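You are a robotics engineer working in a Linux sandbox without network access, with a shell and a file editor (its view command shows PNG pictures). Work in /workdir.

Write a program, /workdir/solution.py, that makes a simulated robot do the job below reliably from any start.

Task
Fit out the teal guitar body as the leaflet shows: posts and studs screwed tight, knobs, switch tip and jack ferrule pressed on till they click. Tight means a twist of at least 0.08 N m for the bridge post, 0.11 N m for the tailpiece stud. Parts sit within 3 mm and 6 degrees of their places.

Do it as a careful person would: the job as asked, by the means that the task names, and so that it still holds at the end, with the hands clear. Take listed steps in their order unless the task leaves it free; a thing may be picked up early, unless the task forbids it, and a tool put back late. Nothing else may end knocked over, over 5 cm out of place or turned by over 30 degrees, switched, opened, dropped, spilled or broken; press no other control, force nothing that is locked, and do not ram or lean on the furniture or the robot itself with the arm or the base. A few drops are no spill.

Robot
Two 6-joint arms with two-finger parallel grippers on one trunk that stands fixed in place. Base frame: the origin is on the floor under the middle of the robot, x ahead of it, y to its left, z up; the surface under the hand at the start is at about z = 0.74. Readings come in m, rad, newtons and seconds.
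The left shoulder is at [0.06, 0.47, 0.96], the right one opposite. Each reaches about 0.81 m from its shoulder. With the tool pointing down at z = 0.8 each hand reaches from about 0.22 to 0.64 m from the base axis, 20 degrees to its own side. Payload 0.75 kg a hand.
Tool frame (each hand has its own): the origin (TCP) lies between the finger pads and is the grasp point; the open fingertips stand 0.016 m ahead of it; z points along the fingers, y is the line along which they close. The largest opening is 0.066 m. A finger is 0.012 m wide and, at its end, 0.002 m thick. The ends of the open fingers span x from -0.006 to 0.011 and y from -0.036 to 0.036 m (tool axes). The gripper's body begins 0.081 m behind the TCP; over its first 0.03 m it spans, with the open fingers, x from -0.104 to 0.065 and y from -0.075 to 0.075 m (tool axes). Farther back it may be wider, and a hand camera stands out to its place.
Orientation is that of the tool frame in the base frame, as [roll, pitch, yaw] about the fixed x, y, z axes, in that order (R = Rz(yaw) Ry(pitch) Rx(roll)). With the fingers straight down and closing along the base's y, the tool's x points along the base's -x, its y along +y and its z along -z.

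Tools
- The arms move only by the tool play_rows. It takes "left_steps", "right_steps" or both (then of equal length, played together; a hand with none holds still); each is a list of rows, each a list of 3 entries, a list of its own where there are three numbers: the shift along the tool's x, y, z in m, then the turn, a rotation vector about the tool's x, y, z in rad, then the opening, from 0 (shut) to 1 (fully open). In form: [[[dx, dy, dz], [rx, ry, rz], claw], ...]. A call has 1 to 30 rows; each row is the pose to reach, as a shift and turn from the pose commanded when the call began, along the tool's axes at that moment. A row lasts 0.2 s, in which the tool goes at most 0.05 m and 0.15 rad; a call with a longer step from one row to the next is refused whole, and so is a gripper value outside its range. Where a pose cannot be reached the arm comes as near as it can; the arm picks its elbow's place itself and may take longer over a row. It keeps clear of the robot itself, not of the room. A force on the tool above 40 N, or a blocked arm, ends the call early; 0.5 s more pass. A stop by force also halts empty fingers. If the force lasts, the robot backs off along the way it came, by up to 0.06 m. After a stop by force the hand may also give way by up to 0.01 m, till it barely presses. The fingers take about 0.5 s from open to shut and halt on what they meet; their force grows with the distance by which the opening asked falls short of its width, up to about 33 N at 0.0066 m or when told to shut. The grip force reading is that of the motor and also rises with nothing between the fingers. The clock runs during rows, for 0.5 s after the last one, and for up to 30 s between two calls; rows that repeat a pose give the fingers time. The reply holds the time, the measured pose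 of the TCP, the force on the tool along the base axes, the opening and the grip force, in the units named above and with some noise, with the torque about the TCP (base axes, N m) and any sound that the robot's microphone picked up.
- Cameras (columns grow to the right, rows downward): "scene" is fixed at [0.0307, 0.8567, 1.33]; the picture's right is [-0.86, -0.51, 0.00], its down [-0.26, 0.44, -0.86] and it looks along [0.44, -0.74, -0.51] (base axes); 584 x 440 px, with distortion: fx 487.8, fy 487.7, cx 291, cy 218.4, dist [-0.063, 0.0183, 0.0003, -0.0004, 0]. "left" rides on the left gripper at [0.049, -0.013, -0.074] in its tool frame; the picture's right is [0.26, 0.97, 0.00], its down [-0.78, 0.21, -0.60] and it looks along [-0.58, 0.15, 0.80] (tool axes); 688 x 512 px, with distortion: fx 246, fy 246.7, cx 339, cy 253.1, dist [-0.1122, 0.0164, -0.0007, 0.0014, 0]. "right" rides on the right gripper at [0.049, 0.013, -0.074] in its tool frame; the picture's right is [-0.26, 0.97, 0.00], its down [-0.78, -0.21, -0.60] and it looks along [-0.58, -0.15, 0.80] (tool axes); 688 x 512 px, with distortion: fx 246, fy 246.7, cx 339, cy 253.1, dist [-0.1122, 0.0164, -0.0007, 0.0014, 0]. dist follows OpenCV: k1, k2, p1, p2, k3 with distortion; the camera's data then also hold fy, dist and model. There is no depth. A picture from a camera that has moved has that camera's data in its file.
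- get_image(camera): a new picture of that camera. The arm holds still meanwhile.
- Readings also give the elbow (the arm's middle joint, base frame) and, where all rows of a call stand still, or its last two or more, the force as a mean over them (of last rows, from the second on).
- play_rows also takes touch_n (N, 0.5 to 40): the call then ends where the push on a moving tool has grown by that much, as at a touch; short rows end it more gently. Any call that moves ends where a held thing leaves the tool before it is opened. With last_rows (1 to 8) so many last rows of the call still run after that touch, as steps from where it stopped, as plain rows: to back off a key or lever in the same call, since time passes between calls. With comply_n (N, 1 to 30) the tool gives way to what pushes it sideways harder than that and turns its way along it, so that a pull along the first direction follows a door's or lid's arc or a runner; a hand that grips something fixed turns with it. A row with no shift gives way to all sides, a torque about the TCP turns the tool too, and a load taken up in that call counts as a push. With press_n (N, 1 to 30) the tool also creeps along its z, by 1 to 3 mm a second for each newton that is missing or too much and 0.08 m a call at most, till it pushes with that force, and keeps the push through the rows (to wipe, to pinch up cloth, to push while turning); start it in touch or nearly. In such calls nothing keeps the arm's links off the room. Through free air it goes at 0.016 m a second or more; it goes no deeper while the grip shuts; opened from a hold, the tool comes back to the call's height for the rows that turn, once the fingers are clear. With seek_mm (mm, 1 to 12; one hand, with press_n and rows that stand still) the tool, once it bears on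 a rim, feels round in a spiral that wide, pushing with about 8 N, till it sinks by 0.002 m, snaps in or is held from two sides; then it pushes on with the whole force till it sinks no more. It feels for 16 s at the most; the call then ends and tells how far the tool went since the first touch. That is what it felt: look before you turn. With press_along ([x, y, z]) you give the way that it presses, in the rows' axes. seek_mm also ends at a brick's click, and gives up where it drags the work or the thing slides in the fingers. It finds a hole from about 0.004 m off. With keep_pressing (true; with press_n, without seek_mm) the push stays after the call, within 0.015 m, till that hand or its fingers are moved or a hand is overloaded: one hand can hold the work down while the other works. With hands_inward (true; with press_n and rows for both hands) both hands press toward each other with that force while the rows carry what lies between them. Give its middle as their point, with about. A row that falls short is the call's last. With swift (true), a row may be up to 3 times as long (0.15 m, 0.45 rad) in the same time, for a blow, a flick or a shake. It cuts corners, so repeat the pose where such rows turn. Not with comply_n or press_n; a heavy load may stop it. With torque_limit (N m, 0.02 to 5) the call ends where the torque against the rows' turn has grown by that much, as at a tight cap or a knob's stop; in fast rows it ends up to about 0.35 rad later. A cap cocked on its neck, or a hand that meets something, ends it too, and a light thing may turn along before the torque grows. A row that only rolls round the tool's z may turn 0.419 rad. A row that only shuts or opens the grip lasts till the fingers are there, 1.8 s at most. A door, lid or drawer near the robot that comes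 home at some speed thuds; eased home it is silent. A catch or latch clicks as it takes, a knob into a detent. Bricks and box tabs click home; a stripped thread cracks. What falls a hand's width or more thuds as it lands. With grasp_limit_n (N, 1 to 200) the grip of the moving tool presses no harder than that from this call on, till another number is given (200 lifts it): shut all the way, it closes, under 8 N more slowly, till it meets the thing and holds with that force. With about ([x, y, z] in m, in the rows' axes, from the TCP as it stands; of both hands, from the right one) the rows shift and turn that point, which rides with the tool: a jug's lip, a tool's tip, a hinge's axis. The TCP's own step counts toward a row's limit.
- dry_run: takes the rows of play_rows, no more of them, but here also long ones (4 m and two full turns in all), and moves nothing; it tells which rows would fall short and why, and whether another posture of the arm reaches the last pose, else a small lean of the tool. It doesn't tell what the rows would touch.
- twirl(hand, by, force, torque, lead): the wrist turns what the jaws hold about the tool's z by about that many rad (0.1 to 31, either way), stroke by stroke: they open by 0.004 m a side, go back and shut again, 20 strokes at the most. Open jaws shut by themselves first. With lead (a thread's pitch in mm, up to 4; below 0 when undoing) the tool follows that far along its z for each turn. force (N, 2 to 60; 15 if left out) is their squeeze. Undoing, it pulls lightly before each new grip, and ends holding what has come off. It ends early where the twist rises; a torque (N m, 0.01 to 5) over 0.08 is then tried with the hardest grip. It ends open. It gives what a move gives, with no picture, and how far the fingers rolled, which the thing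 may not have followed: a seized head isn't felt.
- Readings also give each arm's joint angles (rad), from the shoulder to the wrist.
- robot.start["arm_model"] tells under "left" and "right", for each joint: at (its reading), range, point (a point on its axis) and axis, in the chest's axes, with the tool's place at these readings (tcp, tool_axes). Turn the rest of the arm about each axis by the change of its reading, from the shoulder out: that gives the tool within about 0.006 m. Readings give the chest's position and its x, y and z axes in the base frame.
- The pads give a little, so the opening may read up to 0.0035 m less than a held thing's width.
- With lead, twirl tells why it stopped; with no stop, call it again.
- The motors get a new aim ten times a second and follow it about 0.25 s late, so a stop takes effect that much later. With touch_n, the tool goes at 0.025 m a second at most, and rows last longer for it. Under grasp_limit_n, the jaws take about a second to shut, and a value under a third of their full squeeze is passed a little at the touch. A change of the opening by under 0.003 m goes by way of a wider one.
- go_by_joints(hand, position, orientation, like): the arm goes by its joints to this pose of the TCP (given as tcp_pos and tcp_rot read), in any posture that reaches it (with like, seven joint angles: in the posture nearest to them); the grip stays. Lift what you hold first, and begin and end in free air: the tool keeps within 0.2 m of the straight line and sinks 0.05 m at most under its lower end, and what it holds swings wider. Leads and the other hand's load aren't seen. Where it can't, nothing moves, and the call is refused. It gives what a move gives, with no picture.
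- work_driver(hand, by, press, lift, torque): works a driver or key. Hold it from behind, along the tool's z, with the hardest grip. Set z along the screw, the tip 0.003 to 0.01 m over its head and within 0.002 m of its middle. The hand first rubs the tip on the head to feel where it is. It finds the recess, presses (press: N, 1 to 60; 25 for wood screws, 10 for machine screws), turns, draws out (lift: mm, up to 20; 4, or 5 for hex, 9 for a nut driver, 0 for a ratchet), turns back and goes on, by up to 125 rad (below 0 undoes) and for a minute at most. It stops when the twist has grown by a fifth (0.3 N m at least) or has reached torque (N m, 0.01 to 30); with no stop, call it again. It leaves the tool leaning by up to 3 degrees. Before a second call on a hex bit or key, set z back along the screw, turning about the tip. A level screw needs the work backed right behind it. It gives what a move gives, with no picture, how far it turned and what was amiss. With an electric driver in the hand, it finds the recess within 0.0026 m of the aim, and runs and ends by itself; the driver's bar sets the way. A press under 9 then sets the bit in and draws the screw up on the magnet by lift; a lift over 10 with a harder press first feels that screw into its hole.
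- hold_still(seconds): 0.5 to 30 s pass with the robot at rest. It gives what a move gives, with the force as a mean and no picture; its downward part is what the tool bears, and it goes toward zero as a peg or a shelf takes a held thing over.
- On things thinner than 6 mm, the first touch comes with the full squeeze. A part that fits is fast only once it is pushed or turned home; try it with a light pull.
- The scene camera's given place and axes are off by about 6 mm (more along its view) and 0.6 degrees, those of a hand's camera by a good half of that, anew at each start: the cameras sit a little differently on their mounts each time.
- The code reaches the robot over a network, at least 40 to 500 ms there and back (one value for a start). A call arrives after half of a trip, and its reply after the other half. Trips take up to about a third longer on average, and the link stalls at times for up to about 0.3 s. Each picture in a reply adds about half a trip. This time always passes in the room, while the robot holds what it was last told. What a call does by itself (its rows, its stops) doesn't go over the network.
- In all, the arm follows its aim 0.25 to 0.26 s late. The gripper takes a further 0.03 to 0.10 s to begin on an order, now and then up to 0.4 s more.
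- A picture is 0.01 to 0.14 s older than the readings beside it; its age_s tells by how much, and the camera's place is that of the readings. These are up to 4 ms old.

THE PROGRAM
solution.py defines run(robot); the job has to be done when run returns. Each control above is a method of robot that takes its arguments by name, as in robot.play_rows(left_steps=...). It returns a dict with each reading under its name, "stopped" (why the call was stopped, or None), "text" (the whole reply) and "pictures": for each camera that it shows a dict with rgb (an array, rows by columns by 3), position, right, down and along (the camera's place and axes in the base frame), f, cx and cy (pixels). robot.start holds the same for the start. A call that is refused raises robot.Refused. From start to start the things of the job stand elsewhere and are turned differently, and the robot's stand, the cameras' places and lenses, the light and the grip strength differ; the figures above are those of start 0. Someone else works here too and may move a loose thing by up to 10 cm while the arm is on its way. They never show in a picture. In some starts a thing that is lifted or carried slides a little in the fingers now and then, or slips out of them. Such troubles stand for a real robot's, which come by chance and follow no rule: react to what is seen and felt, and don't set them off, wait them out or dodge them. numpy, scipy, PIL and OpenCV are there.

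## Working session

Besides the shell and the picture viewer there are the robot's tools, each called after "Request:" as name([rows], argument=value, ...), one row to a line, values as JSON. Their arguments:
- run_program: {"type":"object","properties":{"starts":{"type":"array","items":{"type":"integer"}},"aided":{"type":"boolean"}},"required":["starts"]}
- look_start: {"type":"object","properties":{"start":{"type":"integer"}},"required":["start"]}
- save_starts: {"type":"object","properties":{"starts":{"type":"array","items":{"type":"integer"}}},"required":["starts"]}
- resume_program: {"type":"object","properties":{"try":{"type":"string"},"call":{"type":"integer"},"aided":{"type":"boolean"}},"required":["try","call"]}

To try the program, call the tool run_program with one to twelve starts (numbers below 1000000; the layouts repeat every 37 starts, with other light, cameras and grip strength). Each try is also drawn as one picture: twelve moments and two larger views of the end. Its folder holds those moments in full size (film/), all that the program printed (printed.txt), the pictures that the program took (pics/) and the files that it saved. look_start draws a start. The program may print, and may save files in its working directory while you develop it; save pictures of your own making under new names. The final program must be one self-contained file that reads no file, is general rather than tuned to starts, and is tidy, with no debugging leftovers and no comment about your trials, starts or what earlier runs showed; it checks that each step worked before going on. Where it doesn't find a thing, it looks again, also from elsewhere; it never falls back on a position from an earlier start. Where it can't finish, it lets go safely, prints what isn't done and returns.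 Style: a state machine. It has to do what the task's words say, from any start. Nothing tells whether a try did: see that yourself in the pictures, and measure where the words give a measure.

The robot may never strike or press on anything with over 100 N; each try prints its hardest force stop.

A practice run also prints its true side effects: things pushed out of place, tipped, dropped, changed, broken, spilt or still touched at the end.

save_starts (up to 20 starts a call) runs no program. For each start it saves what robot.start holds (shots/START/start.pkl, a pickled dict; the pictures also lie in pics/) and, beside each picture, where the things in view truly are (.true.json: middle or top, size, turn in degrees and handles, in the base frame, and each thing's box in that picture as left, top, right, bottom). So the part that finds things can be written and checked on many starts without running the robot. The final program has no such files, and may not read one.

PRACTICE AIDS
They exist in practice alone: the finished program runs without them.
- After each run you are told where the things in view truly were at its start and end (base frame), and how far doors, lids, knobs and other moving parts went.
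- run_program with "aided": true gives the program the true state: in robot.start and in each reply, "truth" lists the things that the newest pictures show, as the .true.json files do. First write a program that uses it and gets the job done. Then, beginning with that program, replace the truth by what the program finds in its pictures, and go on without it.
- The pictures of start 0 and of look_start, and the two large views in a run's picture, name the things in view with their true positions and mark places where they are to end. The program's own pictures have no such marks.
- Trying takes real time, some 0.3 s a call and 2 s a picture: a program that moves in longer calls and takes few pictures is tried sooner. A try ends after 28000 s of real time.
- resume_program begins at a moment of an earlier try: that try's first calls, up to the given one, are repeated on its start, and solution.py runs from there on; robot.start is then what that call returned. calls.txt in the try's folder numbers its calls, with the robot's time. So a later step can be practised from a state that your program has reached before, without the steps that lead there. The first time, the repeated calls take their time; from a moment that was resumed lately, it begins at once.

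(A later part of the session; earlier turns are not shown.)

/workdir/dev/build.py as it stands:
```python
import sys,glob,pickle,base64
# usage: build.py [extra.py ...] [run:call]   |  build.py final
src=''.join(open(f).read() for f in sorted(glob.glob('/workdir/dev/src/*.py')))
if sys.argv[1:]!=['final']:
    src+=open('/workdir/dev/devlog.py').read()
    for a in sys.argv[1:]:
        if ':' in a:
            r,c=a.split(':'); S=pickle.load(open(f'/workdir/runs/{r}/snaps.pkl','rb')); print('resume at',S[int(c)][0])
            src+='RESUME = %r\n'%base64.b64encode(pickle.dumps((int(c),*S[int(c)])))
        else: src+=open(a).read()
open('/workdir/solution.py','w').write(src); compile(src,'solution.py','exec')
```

```bash
cd /workdir/dev; sed -n 1,330p src/h_job.py
```

```text
# ---------------------------------------------------------------- a part in the hand

class Load:
    """A part and the hand that holds it, or is about to, on the way down to a target.

    The target is a pose of the part in the body's frame, the hold its pose in the tool's frame.
    Heights are those of the part's base over the target, in mm.
    """

    def __init__(self, bench, arm, part, hold):
        self.bench, self.arm, self.part, self.hold = bench, arm, part, hold
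        self.target, self.way = np.eye(4), UP
        self.offset, self.anchor, self.gap = np.zeros(6), np.zeros(3), 0.0

    def lost(self):
        self.part.pose = self.arm.pose @ self.hold
        return self.arm.gap < max(1.5 * MM, min(self.gap - 6 * MM, 0.6 * self.gap))

    def goal(self, height):
        return shifted(self.bench.body @ self.target @ inverse(self.hold), self.way * height * MM)

    def error(self):
        """The twist from the target to the part's base, with the level shift taken from the way down."""
        twist = -self.arm.miss(self.goal(0), self.hold[:3, 3])
        twist[:2] -= self.way[:2] * twist[2]
        return twist

    def height(self):
        return self.error()[2] / MM

    def off_centre(self):
        """How far the part's ends lie beside their places, in mm."""
        error, kind = self.error(), self.part.kind
        return (norm(error[:2]) + abs(error[5]) * kind.radius * 0.8 * bool(kind.period)) / MM

    def overhang(self):
        """How many mm the fingertips reach below the part's base."""
        return -apply(inverse(self.hold), hand_points(self.arm.gap))[:, 2].min() / MM

    def sway(self, tool):
        """The lean that leaves the wrist over its anchor. The big joints stick, so the wrist does the fine work."""
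        shift = self.anchor - self.arm.linkage.wrist(tool)
        return np.cross(UP, shift - self.way * shift[2]) / 0.22

    def head_for(self, target):
        self.target, self.offset = target, np.zeros(6)
        self.anchor = self.arm.linkage.wrist(self.goal(0))

    def hover(self, height, relief, points, margin):
        self.head_for(self.target)
        return self.arm.travel(self.goal(height), relief, points, margin)

    def command(self, height, push=0.0, aside=0.0):
        base = apply(self.goal(height), self.hold[:3, 3])
        twist = self.offset + aside
        twist[3:5] = self.sway(twisted(self.goal(height), twist, base))[:2]
        return self.arm.aim(twisted(self.goal(height), twist, base), push)

    def sink(self, height, push=0.0):
        return self.arm.slide(self.command(height, push), step=4 * MM)

    def line_up(self, *heights):
        for height in heights:
            self.sink(height)
            self.offset -= (self.error() - np.eye(6)[2] * height * MM) * (0.7, 0.7, 0.5, 0, 0, 0.7)
            self.offset = np.clip(self.offset, -0.008, 0.008)

    def settle(self, height, level, low, high):
        """Comes to rest within so many mm beside, below and above a height, or as near as it can."""
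        for slack in np.arange(1, 2, 0.1):
            if self.height() < height - low * slack:
                self.arm.rise(9 * MM, 6 * MM)
            self.line_up(*(height + above for above in (9, 4) if self.height() > height + above + 2))
            self.line_up(height + (high - low) / 2 + 0.3)
            bearing = self.arm.reading("contact_force")[2]
            highest = high * slack + 1.5 * (bearing > 7)
            if self.off_centre() < level * slack and -low * slack < self.height() - height < highest:
                return True
            if bearing > 16:
                self.offset[2] = 0
                self.sink(self.height() + 0.5)
                break
        return False

    def stir(self, top, bottom, radius, push):
        """Bears down while the aim goes round a small circle, beginning on the shoulder's side."""
        x, y, _ = -self.arm.linkage.wrist(self.arm.pose)
        kind, count = self.part.kind, max(6, int(4 * radius))
        circle = np.zeros((count + 1, 6))
        circle[:-1, :3] = around(radius * MM, count) @ rot_z(np.arctan2(y, x) - 2).T
        circle[:-1, 5] = bool(kind.period) * 0.3 * radius * MM / kind.radius * np.sin(np.arange(count) * np.pi / 2)
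        heights = np.maximum(top + (bottom - top) * np.arange(1, count + 2) / 5, bottom)
        self.arm.slide(*(self.command(height, push, aside) for height, aside in zip(heights, circle)))

    def feel_in(self, top, bottom):
        """Feels for the seat in growing circles; tells whether the part has sunk to the bottom height."""
        for n, radius in enumerate((1.1, 1.9, 2.7, 3.5)):
            self.stir(bottom if n else top, bottom - 0.5, radius, min(1 + n, 3))
            if self.height() < bottom:
                return True
            self.offset -= 0.4 * self.error() * (1, 1, 0, 0, 0, 1)
        return False

    def work_down(self, bottom, slack):
        """Lets a part that has found its seat slide down; tells whether it has come near the bottom."""
        stalls = 0
        while not self.arm.clicked and self.height() > bottom + (slack if stalls else 0.5) and stalls < 3:
            before = self.height()
            self.stir(before, max(before - 5, bottom - 0.3), 1.1 + 0.9 * stalls, 2.5 + stalls)
            stalls += self.height() > before - 0.7
            self.offset -= 0.4 * self.error() * (1, 1, 0, 0, 0, 1)
        return self.arm.clicked or self.height() < bottom + slack and self.off_centre() < 3

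    def inspect(self):
        """Looks how the part lies in the fingers; tells whether it was seen there."""
        arm, kind = self.arm, self.part.kind
        self.part.pose = arm.pose @ self.hold
        shot = self.bench.look(arm)
        tool, pinch = arm.pose, apply(arm.pose, PAD_END)
        firm = looseness((1.5, 0.3, 0.15), (0.2, 0.2, 1.5), tool[:3, :3])
        fit = fit_shape([shot], kind.shape, tool @ self.hold, firm, pivot=pinch)
        slipped = search_shape([shot], kind.shape, fit.pose, looseness((2.5, 0.5, 2.5), (0.7, 7, 2), tool[:3, :3]),
                               0.85 * kind.support, 40, pinch)
        change = twist_between(fit.pose, slipped.pose)
        if slipped.support > fit.support + 0.05 and (norm(change[:3]) > 3 * MM or norm(change[3:]) > 0.04):
            fit = slipped
        if fit.support > 0.55 * kind.support:
            self.hold, self.part.pose = inverse(tool) @ fit.pose, fit.pose
        return fit.support > 0.55 * kind.support

    def let_go(self, bearing=0.0):
        arm, kind = self.arm, self.part.kind
        self.part.pose = tidied(kind, arm.pose @ self.hold)
        arm.slide(arm.aim(arm.pose, sinking=bearing))
        arm.grip(max(arm.gap, 0 if kind.period else 2 * kind.radius - MM) + SPARE)
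        arm.rise(30 * MM, 8 * MM, way_out(arm.pose))


class Screw(Load):
    """A screw that stands in its bushing, and the hand that turns it by rolling its wrist."""

    BRISK, STEADY, SLOW = 0.41, 0.1, 0.025      # rad in a row

    def __init__(self, bench, part):
        self.thread, self.home, seat = part.step.thread, part.step.home, bench.body @ part.step.seat()
        self.level, self.opening = (part.pose - bench.body)[2, 3] / MM, self.thread.grip.width * MM + 8 * MM
        self.angle_left = 2 * np.pi * (self.level - self.home) / self.thread.pitch
        self.stalls = self.balks = 0    # how often in a row it has stopped a hard stroke, and a light one at once
        pinch = apply(seat, np.array(self.thread.grip.point) * MM)
        arm, tool = bench.reach(pinch)
        tool = tool @ frame(-FINGERTIP * UP)
        rolls = np.arange(-2.7, 2.71, 0.05)
        tools = np.array([tool @ spun(roll) for roll in rolls - arm.joints(tool)[5]])
        points, relief = hand_points(self.opening), bench.relief(but=part)
        dips = pinch[2] - (tools[:, 2, :3] @ points.T + tools[:, 2, 3:]).min(1)
        fine = (abs(tools[:, 2, 1]) < 0.125) & (relief.cost(points, tools) < Route.HOPELESS)
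        runs = np.flatnonzero(np.diff(np.r_[0, fine, 0])).reshape(-1, 2)
        first, last = max(runs, key=np.ptp, default=(40, 68))
        super().__init__(bench, arm, part, inverse(tools[first]) @ seat)
        self.target, self.on_axis = part.step.seat(0), self.hold
        self.span, self.dip = rolls[last - 1] - rolls[first], dips[first:last].max() / MM

    def centre(self):
        """Puts the open fingers round the screw, with the arm's weight off them."""
        room = min(self.level - self.home, 4) / 2
        height = self.level - room
        for slack in (1, 1.3, 1.6, 2):
            if self.off_centre() < 1.5 * slack and -slack - room < self.height() - height < 1.6 * slack + room:
                return
            self.settle(height, 1.0, 0.6 + room, 1.4 + room)
            self.sink(height, -3)

    def stroke(self, angle, pace, squeeze, torque):
        """Turns the screw by an angle, or till it resists with the torque; tells whether it did.

        Only a plain roll can be brisk, but its axis runs near the edge of the pads, which would walk off
        a tight screw. A slow stroke therefore turns about the line from the wrist to the middle of the pads.
        """
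        arm, brisk = self.arm, pace == self.BRISK
        slant = 0 if brisk else FINGER_OFFSET / (arm.linkage.HAND + FINGERTIP)
        self.hold, axis = twisted(self.on_axis, np.eye(6)[4] * slant, -arm.linkage.HAND * UP), rot_y(slant) @ UP
        self.centre()
        start = arm.joints()[5]
        stop = arm.roll(min(angle, self.span), axis, 0, pace, grasp_limit_n=squeeze, torque_limit=torque)
        resisted, turned, self.gap = "torque" in stop, arm.joints()[5] - start, arm.gap
        if not self.gripped():
            return False
        self.angle_left -= turned
        self.level = self.home + max(0, self.angle_left) / (2 * np.pi) * self.thread.pitch
        self.part.pose = self.bench.body @ self.part.step.seat(self.level)
        if self.height() - self.dip < self.home - 1.5:
            arm.grip(self.opening, grasp_limit_n=200)
            arm.rise(6 * MM, 6 * MM)
        arm.roll(-turned, axis, self.opening, max(pace, 0.145), grasp_limit_n=200)
        if pace == self.SLOW:
            self.stalls += resisted
        elif resisted and turned < 0.55 and self.angle_left < 1.5 or self.overdue():
            self.balks += 1
        else:
            self.stalls = self.balks = 0
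        return resisted

    def gripped(self):
        return abs(self.gap / MM - self.thread.grip.width) < 5

    def near_home(self):
        return self.angle_left < 4.5

    def overdue(self):
        """Whether the fingers have turned so far beyond the thread's end that they can only be slipping."""
        return self.angle_left < -9

    def tight(self):
        """A hard stroke between two that balk has slipped, and a hard grip slips only at more than the due twist."""
        return 3 * self.stalls + 2 * self.balks > 5


# ---------------------------------------------------------------- the job

class State(Enum):
    SURVEY = auto()
    NEXT_STEP = auto()
    SEARCH = auto()
    SCRUTINISE = auto()
    PLAN = auto()
    APPROACH = auto()
    TAKE = auto()
    CARRY = auto()
    SET_DOWN = auto()
    INSERT = auto()
    PRESS = auto()
    PUSH_HOME = auto()
    REACH_SCREW = auto()
    RUN_DOWN = auto()
    TIGHTEN = auto()
    VERIFY = auto()
    WITHDRAW = auto()
    END = auto()


class Job:
    """The state machine. Each state is the method of its name, which returns the next state."""

    MOST_GRASPS, MOST_INSERTIONS, MOST_FASTENINGS = 16, 4, 9
    AREAS = np.array(list(product((0.32, 0.46, 0.6), (-0.47, -0.24, 0, 0.26, 0.52))))

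    def __init__(self, robot):
        self.robot, self.bench = robot, Bench(robot)
        self.arm = self.bench.arms[1]
        self.step = self.part = self.route = self.grasp = self.load = None
        self.areas, self.suspects, self.fumbles = [], [], []
        self.grasps, self.insertions, self.fastenings = Counter(), 0, 0

    def run(self, state=State.SURVEY):
        while state is not State.END:
            try:
                state = getattr(self, state.name.lower())()
            except self.robot.Refused as refusal:
                print(f"The robot refused a move: {refusal}")
                state = State.END if state is State.WITHDRAW else State.WITHDRAW
        for step in self.steps_left():
            print(f"Not done: the {step.kind.name}.")

    def steps_left(self):
        return [step for step in LEAFLET if not any(part.step is step and part.fast for part in self.bench.parts)]

    def park(self, arm):
        if arm.pose[2, 3] < FACE + 70 * MM:
            arm.rise(FACE + 90 * MM - arm.pose[2, 3], 40 * MM)
        arm.swing(arm.over((0.32, 0.38 * arm.side, 0.94)))

    def use(self, arm):
        if self.arm is not arm:
            self.park(self.arm)
        self.arm = arm

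    def view(self, point, yaw=None, lean=0.0, **options):
        self.arm.swing(self.arm.over(point, yaw, lean))
        self.arm.call("hold_still", seconds=0.5)
        return self.bench.look(self.arm, **options)

    def view_of(self, spot, height, yaw=None):
        """A shot from over a spot and clear of everything, with the hand leaning as far as the reach demands."""
        arm, point = self.arm, spot + height * UP
        lean = np.clip((norm((point - arm.linkage.shoulder)[:2]) - 0.56) / arm.linkage.HAND, 0, 0.7)
        overlap = self.bench.relief().overlap(hand_points(arm.opening), arm.over(point, yaw, lean)[None])[0]
        point = point + UP * max(0, overlap + 15 * MM)
        arm.rise(max(0, min(point[2], FACE + 90 * MM) - arm.pose[2, 3]), 30 * MM)
        return self.view(point, yaw, lean)

    def calibrate(self, arm):
        """Finds the hand's camera and the arm's errors; returns the shots of the body."""
        side = arm.side
        for x, y in ((0.5, 0.4), (0.42, 0.25), (0.56, 0.5)):
            arm.swing(arm.over((x, y * side, 0.92)))
            if arm.find_mount():
                break
        for x, y in ((0.36, 0.11), (0.4, 0.06), (0.36, 0.2)):
            arm.swing(arm.over((x, 0.03 + y * side, 0.98)))
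            if self.bench.find_body(arm):
                y = np.clip((self.bench.body[1, 3] - 0.05) * side + 0.08, 0.05, 0.3) * side
                return [self.view(point, yaw * side, reaches=(9, 6, 4, 3, 2, 1.5))
                        for point, yaw in (((0.44, y, 0.93), -1.5), ((0.42, y, 0.9), 0.6))]
        return []

    def survey(self):
        """Each arm in turn finds the body, and then the parts on its side."""
        bench, overview = self.bench, []
        for arm in bench.arms:
            self.use(arm)
            body_shots = self.calibrate(arm)
            if not body_shots:
                print("The guitar body was not found.")
                return State.WITHDRAW
            shots = [self.view((x, 0.36 * arm.side, 0.94), lean=lean)
                     for x, lean in ((0.32, 0), (0.44, 0), (0.56, 0), (0.65, 0.35))]
            overview += body_shots + shots[2:]
            shots = [shot.without([apply(bench.body, BODY.rim * MM)], 1) for shot in shots + body_shots]
            patch = Patch((0.22, min(0, 0.66 * arm.side)), (0.82, max(0.05, 0.72 * arm.side)))
            for kinds in bench.SIDES[arm.name]:
                bench.gather(shots, patch, kinds)
                if GUARD in kinds and not bench.missing(GUARD):
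                    bench.fixtures += TRAY.solids(bench.parts[-1].pose)
        bench.add_leaflet(overview)
        return State.NEXT_STEP

    def next_step(self):
        """Takes the steps in their order. Both screws of a pair are put in before either is turned."""
        steps = self.steps_left()
        if not steps:
```

```bash
cd /workdir/dev; sed -n 330,630p src/h_job.py
```

```text
        if not steps:
            return State.WITHDRAW
        seated = {part.step: part for part in self.bench.parts}
        self.step = min((step for step in steps if step.kind is steps[0].kind), key=lambda step: step in seated)
        self.part, self.fastenings = seated.get(self.step), 0
        if not self.part:
            return State.PLAN
        return State.REACH_SCREW if self.step.thread else self.miss_part()

    def search_from(self, spot):
        self.areas = [spot, *sorted(self.AREAS, key=lambda area: norm(area - spot))]
        return State.SEARCH

    def miss_part(self):
        """Forgets a part that is not, or may not be, as it was."""
        self.bench.parts.remove(self.part)
        return self.search_from(self.part.middle[:2])

    def note_mishap(self):
        """The tailpiece lies loose till its studs are in, so it has to be checked again after a mishap with one."""
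        for part in self.bench.parts:
            if part.kind is TAILPIECE and self.step.kind is STUD:
                part.fast = False

    def get_over(self, spot):
        """Opens and lifts the hand, and changes to the other one if the spot is on its side."""
        self.arm.opening = FULL_GAP
        self.arm.rise(max(0, FACE + 90 * MM - self.arm.pose[2, 3]), 30 * MM)
        if spot[1] * self.arm.side < -0.03:
            self.use(self.bench.arms[int(spot[1] < 0)])
            self.arm.grip(FULL_GAP)

    def search(self):
        """Looks for the step's part in the next area."""
        if not self.areas:
            print(f"No {self.step.kind.name} was found.")
            return State.WITHDRAW
        spot = self.areas.pop(0)
        self.get_over(spot)
        shots = [self.view_of((np.clip(spot[0], 0.3, 0.6) + dx, spot[1] + dy, TABLE), 0.18)
                 for dx, dy in ((-0.01, -0.05), (-0.02, 0.05), (0.07, 0.05), (0.08, -0.05))]
        self.suspects = self.bench.suspects(shots, Patch(spot - 0.18, spot + 0.18), self.step.kind)
        return State.SCRUTINISE if self.suspects else State.SEARCH

    def scrutinise(self):
        """Looks at the likeliest suspect from close by and from three sides, to tell which way up it lies."""
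        bench, kind = self.bench, self.step.kind
        part = Part(kind, tidied(kind, self.suspects[0].pose), sure=True)
        near = [norm(apply(fit.pose, kind.middle) - part.middle) < kind.radius + 10 * MM for fit in self.suspects]
        guesses = [fit.pose for fit, close in zip(self.suspects, near) if close][:25]
        guesses += [part.pose @ twisted(np.eye(4), np.eye(6)[4] * turn, kind.middle) for turn in HEADINGS[::2]]
        self.suspects = [fit for fit, close in zip(self.suspects, near) if not close][:10]
        bench.parts.append(part)
        self.get_over(part.middle)
        shots = [self.view_of(part.middle, height, yaw) for height, yaw in ((0.11, None), (0.06, -1.3), (0.06, 1.3))]
        bench.parts.remove(part)
        fits = bench.weigh(shots, kind, guesses, 3.6)
        if not fits:
            return State.SCRUTINISE if self.suspects else State.SEARCH
        bench.parts.append(replace(part, pose=tidied(kind, fits[0].pose)))
        return State.PLAN

    def plan(self):
        """Chooses a part for the step, the arm and the grasp."""
        if self.steps_left()[0].kind is not self.step.kind:
            return State.NEXT_STEP
        loose = [part for part in self.bench.parts if part.kind is self.step.kind and not part.step]
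        if not loose:
            left = any(self.step.kind in kinds for kinds in Bench.SIDES["left"])
            return self.search_from(np.array([0.46, 0.4 if left else -0.35]))
        self.part = min(loose, key=lambda part: apart(part.pose, self.bench.body @ self.step.seat()))
        if self.part.sure and self.step.standing(inverse(self.bench.body) @ self.part.pose) < self.step.leeway:
            self.part.sure = False
            return State.VERIFY
        self.route = Route(self.bench, self.part, self.step)
        arm, self.grasp, cost = self.route.first_grasp(self.fumbles)
        self.grasps[self.step] += 1
        if self.grasps[self.step] > self.MOST_GRASPS or cost == np.inf:
            print(f"The {self.step.kind.name} could not be brought to its place.")
            return State.WITHDRAW
        self.load = Load(self.bench, arm, self.part, inverse(self.grasp.tool))
        self.use(arm)
        return State.APPROACH

    def approach(self):
        """Brings the open hand over the part and looks whether it is still there."""
        self.arm.opening = min(FULL_GAP, self.grasp.width + 24 * MM)
        self.hover_over_part()
        return State.TAKE if self.bench.confirm(self.bench.look(self.arm), self.part) else self.miss_part()

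    def hover_over_part(self):
        load, part = self.load, self.part
        load.target = inverse(self.bench.body) @ part.pose
        load.way = way_out(load.goal(0))
        clearance = part.top - apply(load.goal(0), hand_points(self.arm.opening))[:, 2].min()
        load.hover(clearance / MM + 16, self.bench.relief(), hand_points(self.arm.opening), 22 * MM)

    def take(self):
        arm, load, part, width = self.arm, self.load, self.part, self.grasp.width
        arm.opening = min(FULL_GAP, width + SPARE)
        load.target = inverse(self.bench.body) @ part.pose
        if norm(load.sway(load.goal(0))) > 0.012:
            self.hover_over_part()
        settled = load.settle(0, 1.0, 1.3, 1.1)
        planned, load.hold = load.hold, inverse(arm.pose) @ part.pose
        arm.grip(0, grasp_limit_n=part.kind.squeeze)
        load.gap, self.insertions = arm.gap, 0
        if abs(arm.gap + MM - width) > (3 if self.grasp.seats else 8) * MM or arm.gap < 3 * MM:
            self.fumbles.append(part.pose @ inverse(planned))
            if part.sure and settled and arm.gap < 3 * MM and self.grasps[self.step] > 3:
                self.bench.decoys.append(copy(part))
            arm.grip(width + SPARE)
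            arm.rise(40 * MM, way=load.way)
            return self.miss_part()
        load.way, part.sure = UP, False
        load.hold[1, 3] -= apply(load.hold @ inverse(planned), PAD_END)[1] + self.grasp.aside
        if part.kind is TAILPIECE and any(other.kind is STUD and other.step for other in self.bench.parts):
            load.head_for(min(self.step.seat(0) @ part.kind.turns, key=lambda seat: norm(seat - load.target)))
            return State.INSERT     # it hangs on one stud, and is slid back rather than lifted
        return State.CARRY

    def carry(self):
        """Brings the part over its seat or a place to set it down, and looks at it there."""
        arm, load, route, step = self.arm, self.load, self.route, self.step
        for _ in range(3):
            start = arm.pose
            place, pose = route.destination(arm, load.hold, self.grasp.seats and self.insertions < self.MOST_INSERTIONS)
            seating = place is route.seat
            load.target = (step.seat(0) if seating else inverse(self.bench.body) @ place.pose) @ pose
            points = apply(load.hold, step.kind.cloud)
            clear = route.relief.depths(points, load.goal(0)[None])[0, 0] / MM + 7
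            points, margin = np.r_[points, hand_points(arm.gap)], 14 * MM + 0.3 * step.kind.radius
            arrived = load.hover(max(clear, 9 + seating * step.entry), route.relief, points, margin)
            back = (start - arm.pose)[:3, 3]
            if load.lost():
                self.note_mishap()
                self.part.pose = shifted(self.part.pose, back * min(1, 0.08 / (norm(back) + MM)))
                return self.miss_part()
            if not arrived and norm(back[:2]) < 30 * MM:    # it is caught where it was taken
                arm.slide(arm.aim(shifted(arm.pose, back * UP)), step=5 * MM)
                load.let_go()
                return self.miss_part()
            load.inspect()
            if norm(load.sway(load.goal(0))) < 0.015 and load.off_centre() < 6:
                break
        return State.INSERT if seating else State.SET_DOWN

    def set_down(self):
        """Sets the part down for a new grip. One that can't be held upright is left to topple."""
        load, part = self.load, self.part
        load.line_up(5, 2)
        for height in (-0.7, -1.7, -3):
            load.sink(height)
            if load.height() < 0.7:
                break
        height = load.height()
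        load.let_go()
        part.pose = shifted(part.pose, -UP * height * MM)
        return State.PLAN if tilt_of(part.pose) < 0.1 else self.miss_part()

    def insert(self):
        load, step = self.load, self.step
        self.insertions, self.arm.clicked = self.insertions + 1, False
        load.line_up(step.entry + 5, step.entry + 2)
        if step.fixing is Fixing.LAID:
            for _ in range(8):
                load.sink(-0.5, 0.5)
                entered = load.off_centre() < 0.5 + 0.1 * self.insertions
                if entered:
                    break
                load.offset -= 0.6 * load.error() * (1, 1, 0, 0, 0, 1)
        else:
            bottom = max(step.thread.start if step.thread else step.home, load.overhang())
            slack = {Fixing.SCREWED: -0.28 * bottom, Fixing.GUIDED: 2.5, Fixing.PRESSED: 4.5}[step.fixing]
            patience = 0.7 + 0.3 * self.insertions
            entered = (load.feel_in(step.entry, max(step.entry - 2.2 / patience ** 2, bottom + 0.7))
                       and load.work_down(bottom, slack * patience))
        if not entered:
            self.note_mishap()
        if not entered and not load.lost():
            self.arm.rise((step.entry + 12 - load.height()) * MM, 6 * MM)
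            return State.CARRY
        return State.PRESS if step.fixing is Fixing.PRESSED and not load.lost() else self.leave_in_seat()

    def leave_in_seat(self):
        step = self.step
        self.load.let_go(bearing=0.5 * (step.fixing is Fixing.PRESSED))
        self.part.pose = self.bench.body @ step.seat(step.thread and step.thread.start)
        self.part.fast = step.fixing is Fixing.PRESSED and self.arm.clicked
        return State.VERIFY

    def press(self):
        """Presses the part on as it is held, no harder than the fingers can bear. It may click before it is home."""
        for push in (6, 9, 12):
            if not self.arm.clicked or self.load.height() > self.step.home + push / 12:
                self.load.sink(self.load.height() - 0.5, push)
        return self.leave_in_seat()

    def push_home(self):
        """Presses on the part's top with the shut fingertips till it clicks."""
        step, seat = self.step, self.bench.body @ self.step.seat()
        arm, tool = self.bench.reach(apply(seat, step.kind.height * UP))
        self.use(arm)
        self.load = load = Load(self.bench, arm, self.part, frame(PAD_END) @ inverse(tool) @ seat)
        load.target, arm.clicked = step.seat(0), self.part.fast
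        arm.grip(0)
        load.hover(step.home + 14, self.bench.relief(), hand_points(0), 10 * MM)
        load.line_up(step.home + 8, step.home + 5)
        for push in (2, 7, 12, 18, 24):
            if not arm.clicked or push < 15:
                load.sink(min(load.height(), step.home) - 0.5, push)
        arm.rise(30 * MM)
        self.part.fast = arm.clicked
        return State.VERIFY

    def reach_screw(self):
        self.load = screw = Screw(self.bench, self.part)
        self.use(screw.arm)
        screw.arm.opening = screw.opening + 8 * MM      # a loose screw may lean in its bushing
        screw.hover(screw.level + 24, self.bench.relief(), hand_points(screw.arm.opening), 16 * MM)
        self.bench.look(screw.arm)
        return State.RUN_DOWN

    def run_down(self):
        """One stroke with a light grip: long and brisk while the screw is surely far from home."""
        screw = self.load
        if screw.near_home() or self.fastenings > 1:
            resisted = screw.stroke(1.7, Screw.STEADY, 21, 0.07)
        else:
            resisted = screw.stroke(screw.angle_left - 3.2, Screw.BRISK, 13, 0.07)
        if not screw.gripped():
            return self.leave_screw()
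        return State.TIGHTEN if resisted or screw.overdue() else State.RUN_DOWN

    def tighten(self):
        """One slow stroke with a hard grip, which stalls where the screw resists with more than its due twist."""
        screw, due = self.load, self.step.thread.torque
        stalled = screw.stroke(0.6, Screw.SLOW, 300 * due, due + 0.045 - 0.008 * screw.balks)
        self.part.fast = screw.gripped() and screw.tight()
        if self.part.fast or not screw.gripped():
            return self.leave_screw()
        return State.TIGHTEN if stalled else State.RUN_DOWN

    def leave_screw(self):
        self.arm.grip(self.arm.gap + 4 * MM, grasp_limit_n=200)
        self.arm.rise(30 * MM)
        if self.part.fast:
            self.part.pose = self.bench.body @ self.step.seat()
        return State.VERIFY

    def verify(self):
        """Looks whether the part sits in its place, if need be from three sides."""
        arm, bench, part, step, kind = self.arm, self.bench, self.part, self.step, self.step.kind
        arm.grip(kind.grips[0].width * MM + 26 * MM)
        bench.calibration.loosen_body(1 * MM)
        shots = [bench.look(arm)]
        for turn in (-1.2, 1.2, None):
            fit = bench.examine(shots, part)
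            standing = step.standing(inverse(bench.body) @ fit.pose)
            if fit.support > (0.72 if turn else 0.55) * kind.support and standing < step.leeway:
                return self.fasten(bench.gauge(shots, step) if step.thread else standing)
            if turn:
                shots.append(self.view_of(part.middle, 0.06, turn))
        part.step, part.fast = None, False
        self.note_mishap()
        if fit.support < 0.95 * kind.support:
            return self.miss_part()
        part.pose = tidied(kind, fit.pose)
        return State.PLAN

    def fasten(self, standing):
        """Goes on from a part that sits in its seat, so many mm over its home."""
        part, step = self.part, self.step
        newly, part.step, self.fastenings = part.step is None, step, self.fastenings + 1
        part.fast = part.fast or step.fixing in (Fixing.LAID, Fixing.GUIDED)
        seen = self.bench.body @ step.seat(step.home + standing)
        if step.thread and (seen - part.pose)[2, 3] > 2 * MM:
            part.pose, part.fast = seen, False
        proud = newly and step.fixing is Fixing.PRESSED and standing > 3
        if part.fast and not proud or newly and step.thread:
            return State.NEXT_STEP
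        if self.fastenings > self.MOST_FASTENINGS:
            print(f"The {step.kind.name} is in its place but could not be made fast.")
            return State.WITHDRAW
        return State.REACH_SCREW if step.thread else State.PUSH_HOME

    def withdraw(self):
        """Lowers what the hand may still hold till it rests, lets go and gets clear."""
        arm = self.arm
        if arm.opening < MM and arm.gap > 3 * MM:
            arm.slide(shifted(arm.command, UP * (TABLE - arm.pose[2, 3])), step=5 * MM, touch_n=5)
            arm.grip(arm.gap + SPARE)
        self.park(arm)
        return State.END


def run(robot):
    Job(robot).run()
```

```bash
cd /workdir/dev; cp -r src old/src_027; python3 build.py; free -m; tail -60 /workdir/solution.py
```

```text
               total        used        free      shared  buff/cache   available
Mem:            3984         386        3427          13         419        3598
Swap:              0           0           0
        r = f(self)
        if st.name == 'NEXT_STEP' and r.name in ('PLAN', 'REACH_SCREW'): print('STEP', ALL.index(self.step), self.step.kind.name, '#%d t%.0f' % (LOG.n, LOG.last['time'])); LOG.save()
        if st.name == 'SURVEY': print('  body', self.bench.calibration.state[:4] * U[:4])
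        return r
    setattr(Job, st.name.lower(), g)
def lean(T): return np.degrees(np.arccos(np.clip(-T[2, 2], -1, 1)))
def hooks():
    global search_shape
    for st in State:
        if st.name != 'END': wrap_state(st)
    wrap(Bench, 'look', lambda s, r, arm, **k: LOG.note(camera=r.camera, T=arm.pose, gap=arm.gap, body=s.body, parts=[(p.kind.name, p.pose, bool(p.step)) for p in s.parts]))
    _learn = Calibration.learn
    def learn(s, arm, read, seen, info):
        d = (s.body() @ inverse(seen) - s.true_pose(arm, read))[:3, 3] / MM; _learn(s, arm, read, seen, info); print('   cal#%d' % LOG.n, d)
    Calibration.learn = learn
    _ss = search_shape
    def search_shape(shots, shape, pose, *a, **k):
        f = _ss(shots, shape, pose, *a, **k); nm = [n for n, kk in KINDS.items() if kk.shape.corners is shape.corners]
        print('   fit#%d %.2f' % (LOG.n, f.support), twist_between(pose, f.pose) * U); LOG.note(kind=nm[0] if nm else None, pose=f.pose, guess=pose, support=f.support); return f
    wrap(Bench, 'gather', lambda s, r, shots, patch, kinds: [print('   missing', kind.name) for kind in kinds if s.missing(kind)])
    def weighed(s, r, shots, kind, guesses, ev):
        D = []
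        for f in r:
            if all(norm(apply(f.pose, kind.middle) - apply(g.pose, kind.middle)) > .01 or f.pose[:3, 2] @ g.pose[:3, 2] < .9 for g in D): D.append(f)
        print('   weigh#%d' % LOG.n, ' '.join('e%.0f/%.2f(%d,%d,%d)t%d' % (f.evidence, f.support, *(apply(f.pose, kind.middle) / MM), np.degrees(tilt_of(f.pose))) for f in D[:3]), truth(JOB, r and apply(r[0].pose, kind.middle)[:2].tolist()))
        if r: LOG.note(kind=kind.name, pose=r[0].pose, support=r[0].support)
    wrap(Bench, 'weigh', weighed)
    wrap(Route, 'first_grasp', lambda s, r, fu: print('   plan', r[0].name, 'cost %.1f gcost %.1f lean %.0f seats %d' % (r[2], r[1].cost, lean(r[1].tool), r[1].seats), apply(r[1].tool, PAD_END) / MM, 'places', len(s.stages), 'width %.0f' % (r[1].width / MM)))
    def dest(s, r, arm, hold, seats):
        P = r[0].pose @ r[1]; print('   dest', int(r[0] is s.seat), P[:3, 3] / MM, 'tilt %.0f lean %.0f cost %.1f stretch %.3f' % (np.degrees(tilt_of(P)), lean(P @ inverse(hold)), s.ease(arm, r[0], r[1][None], inverse(hold), arm.gap + SPARE)[0], arm.linkage.stretch(P @ inverse(hold))))
    wrap(Route, 'destination', dest)
    def show(tag): return lambda s, r, *a, **k: print('    %s%s' % (tag, np.array(a, float)), (s.error() * U)[[0, 1, 2, 5]], 'F', s.arm.reading('contact_force').round().astype(int))
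    wrap(Load, 'sink', show('sink')); wrap(Load, 'stir', show('stir'))
    wrap(Load, 'settle', lambda s, r, *a: print('    settled#%d' % LOG.n, r))
    _insp = Load.inspect
    def inspect(s):
        h = s.hold; r = _insp(s); print('   inspect', r, twist_between(h, s.hold) * U); return r
    Load.inspect = inspect
    wrap(Arm, 'roll', lambda s, r, a, *aa, **k: print('    roll#%d %.2f' % (LOG.n, a), not r, (JOB.load.error() * U)[:3], 'tip', -s.miss(JOB.load.goal(JOB.load.level), FINGERTIP * UP)[:3] / MM, 'lvl %.1f gap %.1f lag %.1f T %.2f' % (JOB.load.level, s.gap / MM, rot_vector((inverse(s.read()) @ s.command)[:3, :3])[2] * 1e3, s.reading('wrist_torque')[2]), 'Fz %d' % s.reading('contact_force')[2], truth(JOB)))
    wrap(Arm, 'grip', lambda s, r, o, **k: o < MM and print('    gap %.1f' % (s.gap / MM), s.reading('grip_force')))
    wrap(Arm, 'travel', lambda s, r, goal, *a: print('    travel#%d' % LOG.n, s.miss(goal)[:3] / MM, 'gap %.1f' % (s.gap / MM)))
def run(robot):
    global LOG
    LOG = Log(robot); t = time.time(); hooks(); job = None
    try:
        if RESUME:
            LOG.n0, st, blob = pickle.loads(base64.b64decode(RESUME)); job = Up(io.BytesIO(zlib.decompress(blob))).load()
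            job.bench.readings.update({k: v for k, v in robot.start.items() if k != 'pictures'}); resumed(job)
            if st not in ('NEXT_STEP', 'PLAN', 'SEARCH', 'SCRUTINISE', 'WITHDRAW'): job.route = Route(job.bench, job.part, job.step)
            job.run(State[st])
        else: job = Job(LOG); job.run()
    except Exception: print(traceback.format_exc()[-1500:]); builtins.print(traceback.format_exc()[-400:])
    finally:
        LOG.save(); m = 'calls %d pics %d sim %.0f wall %.0f cpu %.0f mem %d left %s' % (LOG.n, LOG.npic, LOG.last['time'], time.time() - t, time.process_time(), __import__('resource').getrusage(0).ru_maxrss // 1024, [ALL.index(s) for s in job.steps_left()] if job else '?'); print(m); builtins.print(m)
def resumed(job): pass
TN = {'amber knob': 'volume knob', 'black knob': 'tone knob', 'bridge': 'guitar bridge', 'silver pickup': 'neck pickup', 'black pickup': 'bridge pickup', 'pickguard': 'white pickguard'}
def truth(job, c=None):
    c = c or (job.bench.body @ job.step.seat())[:2, 3]; n = job.step.kind.name
    T = [t for l in LOG.L[:-4:-1] for t in l['reply'].get('truth') or [] if t['name'] == TN.get(n, n) and norm(np.array(t['centre'][:2]) - c) < .025]
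    return 'yaw %d tilt %d foot %d' % (T[0]['yaw'], T[0]['tilt'], T[0]['foot_top_z'][0] * 1e3 + .5) if T else ''
```

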